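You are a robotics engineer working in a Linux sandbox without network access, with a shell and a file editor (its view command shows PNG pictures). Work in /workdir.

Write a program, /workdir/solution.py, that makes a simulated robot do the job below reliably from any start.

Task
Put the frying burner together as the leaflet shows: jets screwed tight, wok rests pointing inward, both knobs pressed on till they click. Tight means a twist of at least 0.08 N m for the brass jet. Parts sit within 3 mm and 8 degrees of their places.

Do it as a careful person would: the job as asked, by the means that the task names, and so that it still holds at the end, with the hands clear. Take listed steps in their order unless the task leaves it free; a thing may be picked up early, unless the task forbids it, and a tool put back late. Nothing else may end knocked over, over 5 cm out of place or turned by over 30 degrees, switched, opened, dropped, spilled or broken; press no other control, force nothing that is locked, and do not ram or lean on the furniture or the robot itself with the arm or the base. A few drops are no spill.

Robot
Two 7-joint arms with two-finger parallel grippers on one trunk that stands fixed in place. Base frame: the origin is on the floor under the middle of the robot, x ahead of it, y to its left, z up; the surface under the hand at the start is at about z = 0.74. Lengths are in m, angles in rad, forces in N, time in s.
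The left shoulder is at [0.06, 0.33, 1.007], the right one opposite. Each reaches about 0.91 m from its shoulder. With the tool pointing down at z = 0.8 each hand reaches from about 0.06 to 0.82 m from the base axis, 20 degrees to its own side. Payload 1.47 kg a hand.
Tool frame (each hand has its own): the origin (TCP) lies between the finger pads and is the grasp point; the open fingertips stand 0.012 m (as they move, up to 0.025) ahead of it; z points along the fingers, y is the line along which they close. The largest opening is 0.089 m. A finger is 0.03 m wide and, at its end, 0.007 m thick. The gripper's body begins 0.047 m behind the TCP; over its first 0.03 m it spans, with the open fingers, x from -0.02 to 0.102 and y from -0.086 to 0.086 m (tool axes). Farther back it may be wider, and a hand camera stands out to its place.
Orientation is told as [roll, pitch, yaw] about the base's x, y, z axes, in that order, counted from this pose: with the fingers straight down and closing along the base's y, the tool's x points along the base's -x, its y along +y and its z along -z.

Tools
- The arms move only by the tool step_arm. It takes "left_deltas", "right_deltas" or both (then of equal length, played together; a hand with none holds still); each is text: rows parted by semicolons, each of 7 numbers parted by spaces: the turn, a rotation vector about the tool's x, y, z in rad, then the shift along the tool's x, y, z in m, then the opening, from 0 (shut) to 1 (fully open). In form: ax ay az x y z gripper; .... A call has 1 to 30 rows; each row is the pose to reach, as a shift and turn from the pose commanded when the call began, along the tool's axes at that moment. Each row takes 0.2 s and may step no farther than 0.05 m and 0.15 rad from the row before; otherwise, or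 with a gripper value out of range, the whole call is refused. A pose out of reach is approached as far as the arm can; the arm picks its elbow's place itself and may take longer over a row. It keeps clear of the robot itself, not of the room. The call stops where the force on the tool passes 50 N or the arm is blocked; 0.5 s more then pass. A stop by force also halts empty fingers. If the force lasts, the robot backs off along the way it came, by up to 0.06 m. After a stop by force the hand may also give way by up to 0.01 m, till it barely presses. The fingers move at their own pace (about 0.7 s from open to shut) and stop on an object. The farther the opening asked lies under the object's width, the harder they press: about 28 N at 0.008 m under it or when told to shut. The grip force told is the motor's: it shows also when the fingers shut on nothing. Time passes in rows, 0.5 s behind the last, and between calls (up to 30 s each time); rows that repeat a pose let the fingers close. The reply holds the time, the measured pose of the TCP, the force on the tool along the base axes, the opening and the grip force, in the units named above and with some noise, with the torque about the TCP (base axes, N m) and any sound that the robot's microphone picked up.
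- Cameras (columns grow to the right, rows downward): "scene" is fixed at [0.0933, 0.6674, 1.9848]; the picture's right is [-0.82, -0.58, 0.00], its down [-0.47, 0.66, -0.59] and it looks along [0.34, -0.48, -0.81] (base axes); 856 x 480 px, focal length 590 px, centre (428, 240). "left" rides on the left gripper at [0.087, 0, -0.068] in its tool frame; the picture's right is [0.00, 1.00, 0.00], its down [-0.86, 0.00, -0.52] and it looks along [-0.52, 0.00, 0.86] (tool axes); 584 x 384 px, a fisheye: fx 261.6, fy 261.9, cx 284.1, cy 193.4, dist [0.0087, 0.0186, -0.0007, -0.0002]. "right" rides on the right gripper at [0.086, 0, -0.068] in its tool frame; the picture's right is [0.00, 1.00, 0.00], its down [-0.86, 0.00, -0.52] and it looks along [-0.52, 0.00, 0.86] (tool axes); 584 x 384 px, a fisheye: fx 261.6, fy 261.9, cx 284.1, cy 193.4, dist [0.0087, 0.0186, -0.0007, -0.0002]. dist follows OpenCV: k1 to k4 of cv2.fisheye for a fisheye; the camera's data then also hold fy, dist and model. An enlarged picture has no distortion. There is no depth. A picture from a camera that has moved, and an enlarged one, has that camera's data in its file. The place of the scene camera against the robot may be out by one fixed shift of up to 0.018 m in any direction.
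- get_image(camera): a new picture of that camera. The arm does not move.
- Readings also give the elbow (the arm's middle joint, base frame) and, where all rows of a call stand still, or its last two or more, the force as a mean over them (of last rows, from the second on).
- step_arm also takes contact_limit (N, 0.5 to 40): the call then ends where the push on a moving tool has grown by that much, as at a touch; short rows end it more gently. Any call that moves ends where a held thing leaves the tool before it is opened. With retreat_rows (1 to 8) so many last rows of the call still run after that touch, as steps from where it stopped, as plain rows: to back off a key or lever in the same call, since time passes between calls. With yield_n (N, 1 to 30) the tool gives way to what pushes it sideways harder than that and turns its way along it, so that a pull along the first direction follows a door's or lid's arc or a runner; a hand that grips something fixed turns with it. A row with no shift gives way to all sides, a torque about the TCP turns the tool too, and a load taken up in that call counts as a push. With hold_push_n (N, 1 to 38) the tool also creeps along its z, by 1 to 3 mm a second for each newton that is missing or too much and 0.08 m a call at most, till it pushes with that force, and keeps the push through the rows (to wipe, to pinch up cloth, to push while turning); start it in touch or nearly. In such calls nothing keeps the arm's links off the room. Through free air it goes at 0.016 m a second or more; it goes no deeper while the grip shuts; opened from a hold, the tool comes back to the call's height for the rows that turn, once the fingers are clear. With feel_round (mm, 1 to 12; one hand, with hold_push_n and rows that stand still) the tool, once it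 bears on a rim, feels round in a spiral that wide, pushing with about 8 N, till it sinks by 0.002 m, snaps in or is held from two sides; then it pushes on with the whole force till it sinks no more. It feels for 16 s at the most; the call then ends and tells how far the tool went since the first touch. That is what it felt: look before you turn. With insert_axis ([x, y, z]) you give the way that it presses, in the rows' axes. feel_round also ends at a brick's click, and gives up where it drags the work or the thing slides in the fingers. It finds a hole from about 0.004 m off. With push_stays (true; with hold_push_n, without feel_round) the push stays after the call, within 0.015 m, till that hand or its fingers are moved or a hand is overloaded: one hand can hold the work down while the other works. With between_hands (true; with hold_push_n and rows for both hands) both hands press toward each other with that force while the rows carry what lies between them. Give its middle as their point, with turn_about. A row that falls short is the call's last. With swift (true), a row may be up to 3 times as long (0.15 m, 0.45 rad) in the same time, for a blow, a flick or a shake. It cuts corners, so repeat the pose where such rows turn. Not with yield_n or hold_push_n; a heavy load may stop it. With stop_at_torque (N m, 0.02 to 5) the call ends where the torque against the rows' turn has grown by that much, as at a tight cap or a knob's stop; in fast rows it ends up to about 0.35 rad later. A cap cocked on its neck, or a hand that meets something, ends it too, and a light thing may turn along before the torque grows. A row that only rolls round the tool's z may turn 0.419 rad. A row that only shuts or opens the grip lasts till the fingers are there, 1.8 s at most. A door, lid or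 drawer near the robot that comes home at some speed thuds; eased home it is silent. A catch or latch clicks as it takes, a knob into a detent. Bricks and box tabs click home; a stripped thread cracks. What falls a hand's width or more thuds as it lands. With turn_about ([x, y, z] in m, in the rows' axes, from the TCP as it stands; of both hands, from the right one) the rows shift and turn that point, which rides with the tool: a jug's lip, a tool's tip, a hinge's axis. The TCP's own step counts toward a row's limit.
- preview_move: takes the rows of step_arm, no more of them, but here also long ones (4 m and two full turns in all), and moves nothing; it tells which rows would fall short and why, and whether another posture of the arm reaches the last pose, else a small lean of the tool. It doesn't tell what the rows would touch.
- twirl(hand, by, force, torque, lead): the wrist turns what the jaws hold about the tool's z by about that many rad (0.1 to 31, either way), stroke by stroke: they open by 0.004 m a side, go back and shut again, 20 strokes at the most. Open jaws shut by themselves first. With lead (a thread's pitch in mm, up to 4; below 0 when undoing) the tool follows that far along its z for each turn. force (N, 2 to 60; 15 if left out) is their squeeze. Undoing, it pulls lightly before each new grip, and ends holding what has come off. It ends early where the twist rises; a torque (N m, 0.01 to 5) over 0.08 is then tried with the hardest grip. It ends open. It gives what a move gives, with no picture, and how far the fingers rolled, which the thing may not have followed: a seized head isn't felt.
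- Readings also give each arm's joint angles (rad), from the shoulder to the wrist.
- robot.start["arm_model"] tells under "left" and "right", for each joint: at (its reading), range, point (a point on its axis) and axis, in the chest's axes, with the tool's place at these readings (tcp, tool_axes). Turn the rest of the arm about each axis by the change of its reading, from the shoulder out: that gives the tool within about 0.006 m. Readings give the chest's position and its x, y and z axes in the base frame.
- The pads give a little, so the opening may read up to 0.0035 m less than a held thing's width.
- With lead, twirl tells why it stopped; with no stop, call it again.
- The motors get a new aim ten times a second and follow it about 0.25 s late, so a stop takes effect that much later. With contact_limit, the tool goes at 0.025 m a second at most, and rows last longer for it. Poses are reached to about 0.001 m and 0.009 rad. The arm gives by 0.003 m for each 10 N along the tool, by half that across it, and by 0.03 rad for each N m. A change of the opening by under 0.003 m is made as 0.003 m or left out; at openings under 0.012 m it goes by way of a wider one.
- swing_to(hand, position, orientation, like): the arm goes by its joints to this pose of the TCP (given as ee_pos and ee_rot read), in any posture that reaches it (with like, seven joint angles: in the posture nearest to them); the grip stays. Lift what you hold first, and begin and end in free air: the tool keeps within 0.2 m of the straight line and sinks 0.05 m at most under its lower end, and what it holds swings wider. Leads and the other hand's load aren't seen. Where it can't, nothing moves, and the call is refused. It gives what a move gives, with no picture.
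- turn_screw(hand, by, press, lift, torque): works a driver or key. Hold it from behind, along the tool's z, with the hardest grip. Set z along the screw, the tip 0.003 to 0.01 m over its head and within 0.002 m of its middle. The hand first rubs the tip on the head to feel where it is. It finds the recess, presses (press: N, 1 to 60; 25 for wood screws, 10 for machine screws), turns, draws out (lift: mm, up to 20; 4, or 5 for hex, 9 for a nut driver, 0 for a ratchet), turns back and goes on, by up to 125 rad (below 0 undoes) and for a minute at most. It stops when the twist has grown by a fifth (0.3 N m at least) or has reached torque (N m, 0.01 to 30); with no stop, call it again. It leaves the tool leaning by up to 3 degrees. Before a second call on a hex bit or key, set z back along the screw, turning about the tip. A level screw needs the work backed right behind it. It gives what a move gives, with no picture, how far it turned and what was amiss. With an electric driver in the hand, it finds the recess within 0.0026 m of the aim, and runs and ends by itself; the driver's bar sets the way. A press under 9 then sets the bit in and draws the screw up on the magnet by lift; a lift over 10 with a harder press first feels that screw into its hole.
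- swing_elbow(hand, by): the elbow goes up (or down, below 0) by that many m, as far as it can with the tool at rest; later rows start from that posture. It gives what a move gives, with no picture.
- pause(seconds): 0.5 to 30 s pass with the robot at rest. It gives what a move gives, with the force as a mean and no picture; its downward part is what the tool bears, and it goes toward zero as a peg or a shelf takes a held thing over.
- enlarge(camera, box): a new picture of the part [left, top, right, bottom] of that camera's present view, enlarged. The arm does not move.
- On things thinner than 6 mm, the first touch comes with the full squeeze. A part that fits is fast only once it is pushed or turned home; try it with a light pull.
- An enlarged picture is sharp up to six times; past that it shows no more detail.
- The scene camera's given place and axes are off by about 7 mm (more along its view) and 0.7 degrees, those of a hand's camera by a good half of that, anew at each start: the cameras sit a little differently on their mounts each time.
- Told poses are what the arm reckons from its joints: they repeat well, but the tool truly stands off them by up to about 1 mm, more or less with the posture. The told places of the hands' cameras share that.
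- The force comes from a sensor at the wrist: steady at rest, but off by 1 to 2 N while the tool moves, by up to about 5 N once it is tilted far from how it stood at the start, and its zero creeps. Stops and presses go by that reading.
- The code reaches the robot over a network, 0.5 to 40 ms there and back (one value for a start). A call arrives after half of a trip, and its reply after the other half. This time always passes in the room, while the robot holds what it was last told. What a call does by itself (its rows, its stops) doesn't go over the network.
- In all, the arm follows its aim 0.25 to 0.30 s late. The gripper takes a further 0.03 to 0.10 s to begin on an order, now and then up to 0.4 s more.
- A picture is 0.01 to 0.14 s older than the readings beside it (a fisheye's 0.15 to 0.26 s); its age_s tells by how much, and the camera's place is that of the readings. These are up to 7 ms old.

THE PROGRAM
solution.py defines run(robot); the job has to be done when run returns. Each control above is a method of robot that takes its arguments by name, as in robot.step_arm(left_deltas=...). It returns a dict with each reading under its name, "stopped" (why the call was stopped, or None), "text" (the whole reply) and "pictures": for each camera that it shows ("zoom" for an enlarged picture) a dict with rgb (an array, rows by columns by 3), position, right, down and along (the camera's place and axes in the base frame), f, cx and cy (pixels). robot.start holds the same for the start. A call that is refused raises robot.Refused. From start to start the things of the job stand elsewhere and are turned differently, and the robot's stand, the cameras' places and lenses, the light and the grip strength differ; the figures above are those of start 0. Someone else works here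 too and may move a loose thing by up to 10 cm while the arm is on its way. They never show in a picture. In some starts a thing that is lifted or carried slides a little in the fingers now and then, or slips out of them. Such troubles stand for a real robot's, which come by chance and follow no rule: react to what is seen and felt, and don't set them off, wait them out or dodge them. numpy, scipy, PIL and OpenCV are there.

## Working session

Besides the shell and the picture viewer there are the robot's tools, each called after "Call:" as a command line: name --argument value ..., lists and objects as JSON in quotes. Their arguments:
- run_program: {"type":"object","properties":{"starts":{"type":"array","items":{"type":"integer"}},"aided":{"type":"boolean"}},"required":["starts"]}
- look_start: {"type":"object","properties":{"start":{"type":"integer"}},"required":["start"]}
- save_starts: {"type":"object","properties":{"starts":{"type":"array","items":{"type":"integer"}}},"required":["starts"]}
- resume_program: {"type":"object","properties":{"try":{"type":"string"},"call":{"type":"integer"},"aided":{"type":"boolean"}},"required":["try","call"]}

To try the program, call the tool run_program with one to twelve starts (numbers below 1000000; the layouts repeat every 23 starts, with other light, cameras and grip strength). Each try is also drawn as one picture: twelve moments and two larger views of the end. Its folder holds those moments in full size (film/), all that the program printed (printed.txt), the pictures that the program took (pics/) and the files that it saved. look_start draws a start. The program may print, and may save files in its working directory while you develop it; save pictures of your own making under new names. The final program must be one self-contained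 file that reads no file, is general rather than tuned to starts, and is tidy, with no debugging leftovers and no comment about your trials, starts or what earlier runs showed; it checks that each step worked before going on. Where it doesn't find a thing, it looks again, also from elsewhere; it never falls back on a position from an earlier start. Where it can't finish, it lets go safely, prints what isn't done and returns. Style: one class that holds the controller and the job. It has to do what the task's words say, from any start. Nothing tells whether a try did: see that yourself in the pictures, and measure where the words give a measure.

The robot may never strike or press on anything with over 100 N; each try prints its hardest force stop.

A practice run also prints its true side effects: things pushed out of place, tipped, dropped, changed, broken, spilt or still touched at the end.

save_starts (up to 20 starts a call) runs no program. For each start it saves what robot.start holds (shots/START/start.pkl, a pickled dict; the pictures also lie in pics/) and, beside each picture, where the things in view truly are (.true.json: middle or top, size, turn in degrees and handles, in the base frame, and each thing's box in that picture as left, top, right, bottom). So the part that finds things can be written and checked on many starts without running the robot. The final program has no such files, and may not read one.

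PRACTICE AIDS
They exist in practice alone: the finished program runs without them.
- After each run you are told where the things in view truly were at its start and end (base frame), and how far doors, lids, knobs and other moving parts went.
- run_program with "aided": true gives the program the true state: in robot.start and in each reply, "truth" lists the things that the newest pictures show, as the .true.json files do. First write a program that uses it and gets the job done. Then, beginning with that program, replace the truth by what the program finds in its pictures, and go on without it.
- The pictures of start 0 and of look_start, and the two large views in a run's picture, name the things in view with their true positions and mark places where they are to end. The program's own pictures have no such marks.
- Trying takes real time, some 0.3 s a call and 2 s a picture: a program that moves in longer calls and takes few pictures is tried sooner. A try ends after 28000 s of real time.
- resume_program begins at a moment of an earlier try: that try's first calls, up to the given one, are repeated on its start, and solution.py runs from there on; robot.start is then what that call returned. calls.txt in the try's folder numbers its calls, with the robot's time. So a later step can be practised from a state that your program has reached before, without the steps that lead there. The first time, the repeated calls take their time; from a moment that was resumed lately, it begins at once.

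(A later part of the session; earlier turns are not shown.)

Call:
run_program --starts '[2,7]'

```text
start 2: the program ran to its end; ended at 53 s after 53 calls; force stops 0; side effects: none; picture: runs/009_start2/film.png
truly, at the start (base frame, m): fibre seal middle [0.456, 0.086, 0.744], turned -121.0 degrees; burner head middle [0.723, 0.218, 0.766], turned -84.0 degrees; flame spreader middle [0.513, 0.251, 0.755], turned -98.0 degrees; wind shield middle [0.627, 0.438, 0.76], turned 90.0 degrees; wok rest middle [0.725, -0.258, 0.781], turned -153.0 degrees; wok rest middle [0.586, -0.381, 0.781], turned 28.0 degrees; wok rest middle [0.807, -0.334, 0.781], turned 45.0 degrees; wok rest middle [0.779, -0.166, 0.781], turned -97.0 degrees; brass jet middle [0.584, -0.097, 0.755], turned -66.0 degrees; brass jet middle [0.523, -0.152, 0.755], turned -116.0 degrees; brass jet middle [0.487, -0.279, 0.755], turned 81.0 degrees; brass jet middle [0.499, -0.07, 0.755], turned -1.0 degrees; brass jet middle [0.581, -0.26, 0.763], turned 163.0 degrees; brass jet middle [0.631, -0.107, 0.748], turned 120.0 degrees; red valve knob middle [0.389, -0.036, 0.756], turned -151.0 degrees; black valve knob middle [0.444, 0.212, 0.756], turned 128.0 degrees
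truly, at the end (base frame, m): fibre seal middle [0.456, 0.086, 0.744], turned -121.0 degrees; burner head middle [0.723, 0.218, 0.766], turned -84.0 degrees; flame spreader middle [0.513, 0.251, 0.755], turned -98.0 degrees; wind shield middle [0.627, 0.438, 0.76], turned 90.0 degrees; wok rest middle [0.725, -0.258, 0.781], turned -153.0 degrees; wok rest middle [0.586, -0.381, 0.781], turned 28.0 degrees; wok rest middle [0.807, -0.334, 0.781], turned 45.0 degrees; wok rest middle [0.779, -0.166, 0.781], turned -97.0 degrees; brass jet middle [0.584, -0.097, 0.755], turned -66.0 degrees; brass jet middle [0.523, -0.152, 0.755], turned -116.0 degrees; brass jet middle [0.487, -0.279, 0.755], turned 81.0 degrees; brass jet middle [0.499, -0.07, 0.755], turned -1.0 degrees; brass jet middle [0.581, -0.26, 0.763], turned 163.0 degrees; brass jet middle [0.631, -0.107, 0.748], turned 120.0 degrees; red valve knob middle [0.389, -0.036, 0.756], turned -151.0 degrees; black valve knob middle [0.444, 0.212, 0.756], turned 128.0 degrees
base [0.702 0.028 0.79 ]
right 5.5 [ 0.0008  0.      0.0001 -0.0012  0.004   0.0029] None [1.316, 0.56, -0.826, 1.913, 0.216, 0.377, -2.665]
right 7.9 [ 0.0002  0.0004  0.      0.003  -0.006   0.0005] None [0.829, 0.785, -0.552, 1.107, 0.384, 1.344, -2.82]
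right 10.2 [-0.0001 -0.0004 -0.0003  0.002  -0.002   0.0014] None [0.96, 0.878, -0.841, 1.082, 0.618, 1.419, -1.218]
right 12.6 [ 0.0005 -0.      0.      0.002  -0.     -0.0004] None [1.042, 0.979, -1.077, 1.066, 0.824, 1.496, 0.408]
right 15.0 [-0.0001  0.0002 -0.0004  0.002  -0.     -0.0004] None [1.084, 1.056, -1.234, 1.059, 0.963, 1.559, 2.066]
right 17.8 [-0.0003 -0.0008  0.0004 -0.002   0.     -0.0018] None [0.85, 0.916, -1.471, 1.454, 0.911, 1.566, 2.089]
right 19.8 [ 0.0003 -0.0002  0.0002 -0.005  -0.      0.0032] None [0.744, 0.808, -1.332, 1.445, 0.778, 1.491, 0.993]
right 22.2 [ 0.0001  0.0001  0.     -0.     -0.002  -0.005 ] None [1.763, 0.384, -1.902, 2.103, 0.389, 1.199, -0.319]
right 24.5 [ 0.0001  0.0002  0.     -0.003  -0.003  -0.004 ] None [1.316, 0.237, -1.189, 1.881, 0.236, 1.178, -1.529]
right 26.5 [-0.0002  0.0008  0.0006 -0.002  -0.003   0.003 ] None [1.312, -0.714, -0.88, 2.379, -0.552, 1.309, -1.911]
left 32.5 [ 0.0003  0.0002 -0.0004  0.0021  0.002   0.0035] None [0.513, 0.326, -0.042, 1.991, -0.658, 0.422, -2.058]
left 34.1 [ 0.0003  0.     -0.0003 -0.002   0.002   0.0011] None [0.295, 0.7, 0.232, 1.166, -0.155, 1.293, -2.566]
left 36.5 [ 0.0002  0.0002  0.0002 -0.002   0.005  -0.0029] None [0.459, 0.686, -0.031, 1.176, 0.026, 1.279, -0.953]
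left 38.9 [-0.0003 -0.0003 -0.0001  0.005  -0.     -0.0011] None [0.653, 0.714, -0.342, 1.164, 0.225, 1.304, 0.648]
left 41.3 [-0.0001 -0.0002  0.     -0.002  -0.003   0.0029] None [0.801, 0.761, -0.597, 1.168, 0.414, 1.326, 2.255]
left 43.8 [ 0.0001 -0.     -0.0004  0.      0.      0.0038] None [0.614, 0.511, -0.874, 1.506, 0.4, 1.311, 2.354]
left 45.8 [-0.0001 -0.0001  0.      0.      0.002  -0.0002] None [0.433, 0.473, -0.714, 1.492, 0.312, 1.292, 1.246]
left 48.2 [-0.0003  0.0004  0.0003 -0.004   0.002  -0.0032] None [0.565, -0.127, -0.543, 2.124, -0.068, 1.126, 0.058]
left 50.6 [ 0.0003  0.0001 -0.0001 -0.001   0.004  -0.003 ] None [0.63, 0.11, -0.431, 1.883, 0.054, 1.159, -1.388]
left 52.5 [-0.0002 -0.      0.0002 -0.003  -0.003  -0.005 ] None [0.768, -0.473, -0.466, 2.405, -0.229, 1.175, -2.201]
real 1798112606.1929903 99.31539964675903

start 7: the program ran to its end; ended at 55 s after 53 calls; force stops 0; side effects: none; picture: runs/009_start7/film.png
truly, at the start (base frame, m): fibre seal middle [0.441, 0.417, 0.744], turned 144.0 degrees; burner head middle [0.642, 0.216, 0.766], turned -36.0 degrees; flame spreader middle [0.494, 0.263, 0.755], turned -163.0 degrees; wind shield middle [0.613, 0.48, 0.76], turned 98.0 degrees; wok rest middle [0.663, -0.086, 0.781], turned 123.0 degrees; wok rest middle [0.795, -0.242, 0.781], turned 173.0 degrees; wok rest middle [0.539, -0.363, 0.781], turned 101.0 degrees; wok rest middle [0.699, -0.164, 0.781], turned 164.0 degrees; brass jet middle [0.621, -0.365, 0.755], turned 117.0 degrees; brass jet middle [0.592, -0.276, 0.755], turned 86.0 degrees; brass jet middle [0.392, -0.277, 0.755], turned -155.0 degrees; brass jet middle [0.416, -0.057, 0.755], turned 172.0 degrees; brass jet middle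 [0.451, -0.014, 0.755], turned -80.0 degrees; brass jet middle [0.767, -0.079, 0.755], turned -84.0 degrees; red valve knob middle [0.41, -0.2, 0.756], turned -138.0 degrees; black valve knob middle [0.605, 0.347, 0.756], turned -20.0 degrees
truly, at the end (base frame, m): fibre seal middle [0.441, 0.417, 0.744], turned 144.0 degrees; burner head middle [0.642, 0.216, 0.766], turned -36.0 degrees; flame spreader middle [0.494, 0.263, 0.755], turned -163.0 degrees; wind shield middle [0.613, 0.48, 0.76], turned 98.0 degrees; wok rest middle [0.663, -0.086, 0.781], turned 123.0 degrees; wok rest middle [0.795, -0.242, 0.781], turned 173.0 degrees; wok rest middle [0.539, -0.363, 0.781], turned 101.0 degrees; wok rest middle [0.699, -0.164, 0.781], turned 164.0 degrees; brass jet middle [0.621, -0.365, 0.755], turned 117.0 degrees; brass jet middle [0.592, -0.276, 0.755], turned 86.0 degrees; brass jet middle [0.392, -0.277, 0.755], turned -155.0 degrees; brass jet middle [0.416, -0.057, 0.755], turned 172.0 degrees; brass jet middle [0.451, -0.014, 0.755], turned -80.0 degrees; brass jet middle [0.767, -0.079, 0.755], turned -84.0 degrees; red valve knob middle [0.41, -0.2, 0.756], turned -138.0 degrees; black valve knob middle [0.605, 0.347, 0.756], turned -20.0 degrees
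base [0.652 0.084 0.79 ]
right 4.9 [ 0.0004  0.0002  0.      0.0022 -0.003   0.0003] None [0.665, 0.365, -0.019, 1.936, -0.667, 0.442, -2.051]
right 7.4 [-0.0004 -0.0006 -0.0001  0.002   0.002   0.0003] None [0.489, 0.733, 0.204, 1.108, -0.141, 1.314, -2.574]
right 9.9 [-0.0001  0.     -0.0003  0.     -0.002   0.0003] None [0.672, 0.726, -0.103, 1.11, 0.068, 1.309, -0.974]
right 12.4 [ 0.0005  0.0004  0.0002  0.004  -0.002   0.0015] None [0.817, 0.749, -0.353, 1.112, 0.25, 1.321, 0.641]
right 14.8 [ 0.0006 -0.0001  0.      0.002  -0.003   0.0005] None [0.976, 0.805, -0.642, 1.11, 0.459, 1.358, 2.243]
right 18.1 [-0.0001 -0.0002 -0.0001 -0.003  -0.      0.0002] None [0.675, 0.56, -0.979, 1.496, 0.475, 1.339, 2.314]
right 20.1 [-0.0002  0.0001 -0.0002 -0.004   0.002  -0.0018] None [0.487, 0.503, -0.798, 1.484, 0.363, 1.311, 1.215]
right 22.5 [ 0.0003 -0.0005 -0.0002 -0.003   0.001   0.    ] None [0.656, -0.131, -0.625, 2.119, -0.089, 1.129, 0.072]
right 24.9 [ 0.0003 -0.0002  0.0001  0.004   0.002   0.002 ] None [0.714, 0.117, -0.518, 1.88, 0.066, 1.164, -1.396]
right 26.9 [-0.0003  0.0001  0.0005 -0.002   0.002  -0.002 ] None [0.862, -0.497, -0.55, 2.403, -0.271, 1.183, -2.171]
left 33.4 [-0.0009  0.0013 -0.0003  0.0001 -0.003  -0.0031] None [1.272, 0.19, -0.862, 2.279, -0.496, 0.295, -2.135]
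left 35.1 [ 0.0002  0.0002 -0.0006  0.      0.     -0.0036] None [0.798, 0.478, -0.506, 1.569, 0.246, 1.157, -2.793]
left 37.6 [-0.0002 -0.0002 -0.0004 -0.      0.002   0.0004] None [0.979, 0.55, -0.757, 1.559, 0.398, 1.194, -1.189]
left 40.0 [ 0.0003  0.0001 -0.0001  0.      0.      0.0012] None [1.164, 0.693, -1.056, 1.539, 0.621, 1.276, 0.386]
left 42.5 [-0.0003 -0.0002  0.     -0.001   0.002  -0.0018] None [1.272, 0.894, -1.325, 1.517, 0.869, 1.414, 1.965]
left 44.9 [ 0.0003 -0.0004 -0.0003 -0.002   0.002   0.0018] None [0.852, 0.869, -1.426, 1.463, 0.855, 1.529, 2.114]
left 47.0 [-0.0003  0.0004 -0.0001 -0.      0.002   0.0018] None [0.724, 0.738, -1.246, 1.459, 0.696, 1.44, 1.028]
left 50.2 [ 0.0003 -0.0001  0.0008 -0.002   0.004   0.    ] None [1.857, 0.311, -1.965, 2.114, 0.314, 1.166, -0.253]
left 52.6 [-0.0001 -0.0002  0.0003 -0.003   0.002  -0.003 ] None [2.168, -0.347, -1.801, 1.868, -0.358, 1.216, -1.086]
left 54.6 [-0.0001  0.0002  0.0005 -0.003   0.     -0.002 ] None [1.4, -0.784, -0.929, 2.367, -0.616, 1.363, -1.85]
real 1798112606.198998 98.819091796875
```

```bash
cd /workdir; ls runs; cat runs/009*/printed.txt; tail -1 runs/010*/printed.txt; ls runs/009*
```

```text
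002_start0
003_start0
004_start0
005_start0
006_start0
007_start0
008_start0
009_start2
009_start7
base [0.702 0.028 0.79 ]
right 5.5 [ 0.0008  0.      0.0001 -0.0012  0.004   0.0029] None [1.316, 0.56, -0.826, 1.913, 0.216, 0.377, -2.665]
right 7.9 [ 0.0002  0.0004  0.      0.003  -0.006   0.0005] None [0.829, 0.785, -0.552, 1.107, 0.384, 1.344, -2.82]
right 10.2 [-0.0001 -0.0004 -0.0003  0.002  -0.002   0.0014] None [0.96, 0.878, -0.841, 1.082, 0.618, 1.419, -1.218]
right 12.6 [ 0.0005 -0.      0.      0.002  -0.     -0.0004] None [1.042, 0.979, -1.077, 1.066, 0.824, 1.496, 0.408]
right 15.0 [-0.0001  0.0002 -0.0004  0.002  -0.     -0.0004] None [1.084, 1.056, -1.234, 1.059, 0.963, 1.559, 2.066]
right 17.8 [-0.0003 -0.0008  0.0004 -0.002   0.     -0.0018] None [0.85, 0.916, -1.471, 1.454, 0.911, 1.566, 2.089]
right 19.8 [ 0.0003 -0.0002  0.0002 -0.005  -0.      0.0032] None [0.744, 0.808, -1.332, 1.445, 0.778, 1.491, 0.993]
right 22.2 [ 0.0001  0.0001  0.     -0.     -0.002  -0.005 ] None [1.763, 0.384, -1.902, 2.103, 0.389, 1.199, -0.319]
right 24.5 [ 0.0001  0.0002  0.     -0.003  -0.003  -0.004 ] None [1.316, 0.237, -1.189, 1.881, 0.236, 1.178, -1.529]
right 26.5 [-0.0002  0.0008  0.0006 -0.002  -0.003   0.003 ] None [1.312, -0.714, -0.88, 2.379, -0.552, 1.309, -1.911]
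left 32.5 [ 0.0003  0.0002 -0.0004  0.0021  0.002   0.0035] None [0.513, 0.326, -0.042, 1.991, -0.658, 0.422, -2.058]
left 34.1 [ 0.0003  0.     -0.0003 -0.002   0.002   0.0011] None [0.295, 0.7, 0.232, 1.166, -0.155, 1.293, -2.566]
left 36.5 [ 0.0002  0.0002  0.0002 -0.002   0.005  -0.0029] None [0.459, 0.686, -0.031, 1.176, 0.026, 1.279, -0.953]
left 38.9 [-0.0003 -0.0003 -0.0001  0.005  -0.     -0.0011] None [0.653, 0.714, -0.342, 1.164, 0.225, 1.304, 0.648]
left 41.3 [-0.0001 -0.0002  0.     -0.002  -0.003   0.0029] None [0.801, 0.761, -0.597, 1.168, 0.414, 1.326, 2.255]
left 43.8 [ 0.0001 -0.     -0.0004  0.      0.      0.0038] None [0.614, 0.511, -0.874, 1.506, 0.4, 1.311, 2.354]
left 45.8 [-0.0001 -0.0001  0.      0.      0.002  -0.0002] None [0.433, 0.473, -0.714, 1.492, 0.312, 1.292, 1.246]
left 48.2 [-0.0003  0.0004  0.0003 -0.004   0.002  -0.0032] None [0.565, -0.127, -0.543, 2.124, -0.068, 1.126, 0.058]
left 50.6 [ 0.0003  0.0001 -0.0001 -0.001   0.004  -0.003 ] None [0.63, 0.11, -0.431, 1.883, 0.054, 1.159, -1.388]
left 52.5 [-0.0002 -0.      0.0002 -0.003  -0.003  -0.005 ] None [0.768, -0.473, -0.466, 2.405, -0.229, 1.175, -2.201]
real 1798112606.1929903 99.31539964675903
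base [0.652 0.084 0.79 ]
right 4.9 [ 0.0004  0.0002  0.      0.0022 -0.003   0.0003] None [0.665, 0.365, -0.019, 1.936, -0.667, 0.442, -2.051]
right 7.4 [-0.0004 -0.0006 -0.0001  0.002   0.002   0.0003] None [0.489, 0.733, 0.204, 1.108, -0.141, 1.314, -2.574]
right 9.9 [-0.0001  0.     -0.0003  0.     -0.002   0.0003] None [0.672, 0.726, -0.103, 1.11, 0.068, 1.309, -0.974]
right 12.4 [ 0.0005  0.0004  0.0002  0.004  -0.002   0.0015] None [0.817, 0.749, -0.353, 1.112, 0.25, 1.321, 0.641]
right 14.8 [ 0.0006 -0.0001  0.      0.002  -0.003   0.0005] None [0.976, 0.805, -0.642, 1.11, 0.459, 1.358, 2.243]
right 18.1 [-0.0001 -0.0002 -0.0001 -0.003  -0.      0.0002] None [0.675, 0.56, -0.979, 1.496, 0.475, 1.339, 2.314]
right 20.1 [-0.0002  0.0001 -0.0002 -0.004   0.002  -0.0018] None [0.487, 0.503, -0.798, 1.484, 0.363, 1.311, 1.215]
right 22.5 [ 0.0003 -0.0005 -0.0002 -0.003   0.001   0.    ] None [0.656, -0.131, -0.625, 2.119, -0.089, 1.129, 0.072]
right 24.9 [ 0.0003 -0.0002  0.0001  0.004   0.002   0.002 ] None [0.714, 0.117, -0.518, 1.88, 0.066, 1.164, -1.396]
right 26.9 [-0.0003  0.0001  0.0005 -0.002   0.002  -0.002 ] None [0.862, -0.497, -0.55, 2.403, -0.271, 1.183, -2.171]
left 33.4 [-0.0009  0.0013 -0.0003  0.0001 -0.003  -0.0031] None [1.272, 0.19, -0.862, 2.279, -0.496, 0.295, -2.135]
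left 35.1 [ 0.0002  0.0002 -0.0006  0.      0.     -0.0036] None [0.798, 0.478, -0.506, 1.569, 0.246, 1.157, -2.793]
left 37.6 [-0.0002 -0.0002 -0.0004 -0.      0.002   0.0004] None [0.979, 0.55, -0.757, 1.559, 0.398, 1.194, -1.189]
left 40.0 [ 0.0003  0.0001 -0.0001  0.      0.      0.0012] None [1.164, 0.693, -1.056, 1.539, 0.621, 1.276, 0.386]
left 42.5 [-0.0003 -0.0002  0.     -0.001   0.002  -0.0018] None [1.272, 0.894, -1.325, 1.517, 0.869, 1.414, 1.965]
left 44.9 [ 0.0003 -0.0004 -0.0003 -0.002   0.002   0.0018] None [0.852, 0.869, -1.426, 1.463, 0.855, 1.529, 2.114]
left 47.0 [-0.0003  0.0004 -0.0001 -0.      0.002   0.0018] None [0.724, 0.738, -1.246, 1.459, 0.696, 1.44, 1.028]
left 50.2 [ 0.0003 -0.0001  0.0008 -0.002   0.004   0.    ] None [1.857, 0.311, -1.965, 2.114, 0.314, 1.166, -0.253]
left 52.6 [-0.0001 -0.0002  0.0003 -0.003   0.002  -0.003 ] None [2.168, -0.347, -1.801, 1.868, -0.358, 1.216, -1.086]
left 54.6 [-0.0001  0.0002  0.0005 -0.003   0.     -0.002 ] None [1.4, -0.784, -0.929, 2.367, -0.616, 1.363, -1.85]
real 1798112606.198998 98.819091796875
runs/009_start2:
calls.txt
film
film.png
pics
printed.txt
solution.py
survey.pkl

runs/009_start7:
calls.txt
film
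film.png
pics
printed.txt
solution.py
survey.pkltail: cannot open 'runs/010*/printed.txt' for reading: No such file or directory
```

```bash
cd /workdir && ls -la . dev dev/src runs && cat dev/build.sh
```

```text
.:
total 56
drwxr-xr-x  8 agent agent  4096 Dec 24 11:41 .
drwxr-xr-x 22 root  root   4096 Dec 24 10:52 ..
drwxr-xr-x  2 agent agent  4096 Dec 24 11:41 __pycache__
drwxr-xr-x  3 agent agent  4096 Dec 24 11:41 dev
drwxr-xr-x  2 agent agent  4096 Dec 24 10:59 pics
drwxr-xr-x 11 agent agent  4096 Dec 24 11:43 runs
drwxr-xr-x 14 agent agent  4096 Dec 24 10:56 shots
-rw-r--r--  1 agent agent 19857 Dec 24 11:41 solution.py
drwxr-xr-x  3 agent agent  4096 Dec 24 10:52 start0

dev:
total 84
drwxr-xr-x 3 agent agent  4096 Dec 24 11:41 .
drwxr-xr-x 8 agent agent  4096 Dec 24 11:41 ..
-rw-r--r-- 1 agent agent  2587 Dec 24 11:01 base.py
-rw-r--r-- 1 agent agent   921 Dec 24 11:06 base0.pkl
-rw-r--r-- 1 agent agent   999 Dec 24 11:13 base1.pkl
-rwxr-xr-x 1 agent agent   273 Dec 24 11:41 build.sh
-rw-r--r-- 1 agent agent 18018 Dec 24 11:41 core.py
-rw-r--r-- 1 agent agent  1839 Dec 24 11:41 exp_survey.py
-rw-r--r-- 1 agent agent  1630 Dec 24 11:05 fitbase.py
-rw-r--r-- 1 agent agent   681 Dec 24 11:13 fitbase2.py
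-rw-r--r-- 1 agent agent  2979 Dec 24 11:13 fitparts.py
-rw-r--r-- 1 agent agent   826 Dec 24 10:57 mont.py
-rw-r--r-- 1 agent agent  5311 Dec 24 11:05 pfit.py
-rwxr-xr-x 1 agent agent   201 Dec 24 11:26 pr.sh
drwxr-xr-x 2 agent agent  4096 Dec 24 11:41 src
-rw-r--r-- 1 agent agent  1890 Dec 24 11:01 util.py

dev/src:
total 32
drwxr-xr-x 2 agent agent 4096 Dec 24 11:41 .
drwxr-xr-x 3 agent agent 4096 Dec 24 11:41 ..
-rw-r--r-- 1 agent agent 2184 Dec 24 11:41 00_head.py
-rw-r--r-- 1 agent agent 7318 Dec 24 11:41 10_geom.py
-rw-r--r-- 1 agent agent 5480 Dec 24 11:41 20_move.py
-rw-r--r-- 1 agent agent 3036 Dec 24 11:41 30_cam.py

runs:
total 44
drwxr-xr-x 11 agent agent 4096 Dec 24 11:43 .
drwxr-xr-x  8 agent agent 4096 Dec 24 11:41 ..
drwxr-xr-x  4 agent agent 4096 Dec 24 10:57 002_start0
drwxr-xr-x  4 agent agent 4096 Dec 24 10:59 003_start0
drwxr-xr-x  4 agent agent 4096 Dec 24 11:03 004_start0
drwxr-xr-x  4 agent agent 4096 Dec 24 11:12 005_start0
drwxr-xr-x  4 agent agent 4096 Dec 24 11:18 006_start0
drwxr-xr-x  4 agent agent 4096 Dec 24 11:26 007_start0
drwxr-xr-x  4 agent agent 4096 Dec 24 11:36 008_start0
drwxr-xr-x  4 agent agent 4096 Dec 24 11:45 009_start2
drwxr-xr-x  4 agent agent 4096 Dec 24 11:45 009_start7
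#!/bin/bash
# usage: dev/build.sh [experiment.py]  -> solution.py ; always refreshes dev/core.py
cd /workdir; cat dev/src/*.py > dev/core.py; cp dev/core.py solution.py
if [ -n "$1" ]; then cat "$@" >> solution.py; fi
python3 -m py_compile solution.py && wc -l solution.py
```

```bash
cd /workdir && cat dev/src/00_head.py dev/src/10_geom.py
```

```text
"""Assembles the frying burner as its leaflet shows.

The hand cameras are calibrated on the burner base, the loose parts are found in a survey of the
table, and each part is then measured from close by, gripped, measured again in the fingers, fitted
under force control and checked in a picture.  Poses are 4 x 4 matrices; shapes are given in mm.
"""
from itertools import product
from types import SimpleNamespace as Record

import cv2
import numpy as np
from scipy.spatial import ConvexHull
from scipy.spatial.transform import Rotation

MM = 0.001
HANDS = ('left', 'right')
SIDE = {'left': 1, 'right': -1}
TOOL_DOWN = np.diag([-1.0, 1.0, -1.0, 1.0])
FULL_OPENING = 0.0887
WRIST_BEHIND, WRIST_ASIDE, WRIST_REACH = 0.247, 0.076, 0.640
WORK_AREA = ((0.20, 1.00), (-0.66, 0.62))
DECK = 0.050            # top of the burner base above the table
STUD_CIRCLE = 0.040
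SOCKET_CIRCLE = 0.100
STEMS = {'red knob': (-0.148, 0.027), 'black knob': (-0.148, -0.027)}


class BurnerJob:
    """The controller of both arms, and the job that they do."""

    def __init__(self, robot):
        self.robot = robot
        self.now = dict(robot.start)
        self.shapes = self.make_shapes()
        chest = np.array(self.now['chest position'])
        self.shoulder = {h: chest + self.now['arm_model'][h]['point'][0] for h in HANDS}
        self.aim = {h: self.tool(h) for h in HANDS}
        self.opening = {h: self.now[h + '_width'] for h in HANDS}
        self.mount_error = {h: np.eye(4) for h in HANDS}
        self.lens, self.mount, self.views = {}, {}, []
        for hand in HANDS:
            data = (robot.start['pictures'] if hand in robot.start['pictures']
                    else robot.get_image(camera=hand)['pictures'])[hand]
            self.mount[hand] = np.linalg.inv(self.tool(hand)) @ self.told_camera(data)
            self.lens[hand] = self.picture(hand, data)
            self.views.append(self.lens[hand])
        self.table = 0.74
        self.base = {}          # the burner base as each arm sees it
        self.things = []        # loose parts, fitted parts and the jet rack
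        self.active = None      # the hand that is out over the table
        self.held = None

    # ------------------------------------------------------------------ poses and shapes

    @staticmethod
    def frame(place=(0, 0, 0), yaw=0.0, pitch=0.0, roll=0.0):
        pose = np.eye(4)
        pose[:3, :3] = Rotation.from_euler('xyz', [roll, pitch, yaw]).as_matrix()
        pose[:3, 3] = place
        return pose

    @staticmethod
    def nudge(change):
        """The pose made of a shift (first three numbers) and a rotation vector."""
        pose = np.eye(4)
        pose[:3, :3] = cv2.Rodrigues(np.asarray(change[3:6], float))[0]
        pose[:3, 3] = change[:3]
        return pose

    @staticmethod
    def difference(start, end):
        """Shift and rotation vector that lead from one pose to another, in the first one's axes."""
        step = np.linalg.inv(start) @ end
        return np.r_[step[:3, 3], Rotation.from_matrix(step[:3, :3]).as_rotvec()]

    @staticmethod
    def apply(pose, points):
        return np.asarray(points) @ pose[:3, :3].T + pose[:3, 3]

    @staticmethod
    def shifted(pose, x=0.0, y=0.0, z=0.0):
        pose = pose.copy()
        pose[..., :3, 3] += (x, y, z)
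        return pose

    @staticmethod
    def wrap(angle, period=2 * np.pi):
        return (angle + period / 2) % period - period / 2

    @staticmethod
    def yaw_of(pose):
        return np.arctan2(-pose[..., 0, 1], pose[..., 1, 1])

    @staticmethod
    def lathe(profile, sides=32, at=(0, 0)):
        turn = np.arange(sides) * 2 * np.pi / sides
        return np.array([(at[0] + r * np.cos(a), at[1] + r * np.sin(a), z) for r, z in profile for a in turn])

    @staticmethod
    def tube(inner, outer, low, high, sides):
        return [np.array([(r * np.cos(a), r * np.sin(a), z) for r in (inner, outer) for z in (low, high)
                          for a in np.array([i, i + 1]) * 2 * np.pi / sides]) for i in range(sides)]

    @staticmethod
    def block(xs, ys, zs):
        return np.array(list(product(xs, ys, zs)), float)

    @staticmethod
    def slab(outline, half):
        """An outline in x and z, drawn out along y."""
        return np.array([(x, y, z) for x, z in outline for y in (-half, half)], float)

    @staticmethod
    def shape(solids, spacing=None):
        """A union of convex solids; with a spacing also points along its edges, each with the
        edge's direction and the normals of the two faces that meet there."""
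        solids = [np.asarray(s, float) * MM for s in solids]
        hulls = [ConvexHull(s) for s in solids]
        planes = [np.unique(h.equations.round(7), axis=0) for h in hulls]
        middles = np.array([s.mean(0) for s in solids])
        radii = np.array([np.linalg.norm(s - m, axis=1).max() for s, m in zip(solids, middles)])
        shape = Record(solids=solids, planes=planes, middles=middles, radii=radii, corners=np.vstack(solids))
        shape.centre = np.average(middles, axis=0, weights=[h.volume for h in hulls])
        if spacing:
            rows = []
            for k, (solid, hull) in enumerate(zip(solids, hulls)):
                normals = hull.equations[:, :3]
                for i, side in product(range(len(normals)), range(3)):
                    j = hull.neighbors[i, side]
                    if j > i and normals[i] @ normals[j] < 0.9999:
                        a, b = solid[np.delete(hull.simplices[i], side)]
                        length = np.linalg.norm(b - a)
                        count = max(1, round(length / (spacing * MM)))
                        rows += [[k, *(a + t * (b - a)), *((b - a) / length), *normals[i], *normals[j]]
                                 for t in (np.arange(count) + 0.5) / count]
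            rows = np.array(rows)
            for k, p in enumerate(planes):
                rows = rows[(rows[:, 0] == k) | ((rows[:, 1:4] @ p[:, :3].T + p[:, 3]).max(1) > 1e-5)]
            shape.points, shape.tangents, shape.face_a, shape.face_b = np.split(rows[:, 1:], 4, axis=1)
        return shape

    def make_shapes(self):
        lathe, tube, block, slab, corner = self.lathe, self.tube, self.block, self.slab, 1 / np.cos(np.pi / 6)
        base = [lathe([(126.8, 40), (126.8, 49), (125.8, 50)], 96), *tube(61.9, 66.5, 49, 56, 48),
                lathe([(12 * corner, 49), (12 * corner, 69.3), (10.7 * corner, 71.5)], 6),
                block((-181.2, -130), (-51, 51), (0, 36))]
        base += [lathe([(3.9, 35), (3.9, 52.6), (2.8, 54)], 24, np.array(at) / MM) for at in STEMS.values()]
        feet = [block((-168, -144), (-80, -50), (0, 24))]
        for quarter in range(4):
            turn = self.frame(yaw=np.pi / 4 + quarter * np.pi / 2)
            feet.append(self.apply(turn, block((100, 160), (-15, 15), (0, 11))))
            feet.append(self.apply(turn, block((100, 130), (-15, 15), (0, 45))))
            for sign, (half, span, axes) in product((1, -1), ((16.5, 11.5, [0, 1, 2]), (11.5, 20.7, [1, 0, 2]))):
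                wall = [(half, 49), (half + 4.2, 49), (half + 4.2, 62), (half + 1.5, 62), (half, 60.5)]
                wall = slab([(sign * x, z) for x, z in wall], span)[:, axes]
                base.append(self.apply(turn, wall + (SOCKET_CIRCLE / MM, 0, 0)))
        studs = [lathe([(4, 13), (4, 24.5), (3, 26)], 24, at) for at in lathe([(STUD_CIRCLE / MM, 0)], 6)[:, :2]]
        knob = self.shape([lathe([(12, 0), (12, 21)]), lathe([(17, 20), (17, 30.5), (15.6, 32)])], 1.5)
        return {
            'base': self.shape(base, 4),
            'feet': self.shape(feet),
            'seal': self.shape(tube(14.5, 25, 0, 8, 48), 2),
            'head': self.shape([lathe([(54, 0), (54, 14)], 96), lathe([(16, 13), (16, 35), (15, 36)]),
                                lathe([(5, 35), (5, 50.5), (4, 52)], 24), *studs], 2),
            'jet': self.shape([lathe([(8.25 * corner, 0), (8.25 * corner, 14)], 6),
                               lathe([(8, 13), (8, 25.8), (6.2, 31)]), lathe([(3.6, 30), (3.6, 31.1)], 24)], 1),
            'spreader': self.shape([lathe([(13, 0), (13, 22)]),
                                    lathe([(25, 21), (25, 26), (24, 27), (15, 29.2), (4, 30.2)], 48)], 2),
            'shield': self.shape(tube(69.9, 72.7, 0, 40, 96), 5),
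            'rest': self.shape([block((-15.8, 15.8), (-10.9, 10.9), (0, 16.2)), block((-14, 12), (-5.9, 5.9), (15, 47)),
                                slab([(-14, 45.8), (39.7, 45.8), (39.7, 54.8), (-4.4, 81.6), (-14, 81.6)], 5.9)], 2),
            'red knob': knob,
            'black knob': knob,
        }

    @staticmethod
    def fingertip(width):
        """How far the fingertips stand ahead of the TCP at this opening."""
        return np.sqrt(0.055 ** 2 - (width / 2 - 0.009) ** 2) - 0.0297

    def hand_solids(self, width):
        """The fingers and the gripper's body, in mm and in the tool frame."""
        tip, pad = self.fingertip(width) / MM, width / 2 / MM
        solids = [self.block((-27, 27), (-55, 55), (-150, -45))]
        for mirror in ((1, 1, 1), (1, -1, 1)):
            link = [(pad + 1, tip - 44), (pad + 17, tip - 42), (pad + 52, tip - 64), (pad + 52, tip - 80), (25, -75)]
            solids += [self.block((-15, 15), (pad, pad + 7.2), (tip - 48, tip)) * mirror,
                       self.block((-9, 9), (pad + 7, pad + 13.7), (tip - 48, tip - 12)) * mirror,
                       self.slab(link, 16)[:, [1, 0, 2]] * mirror]
        return solids
```

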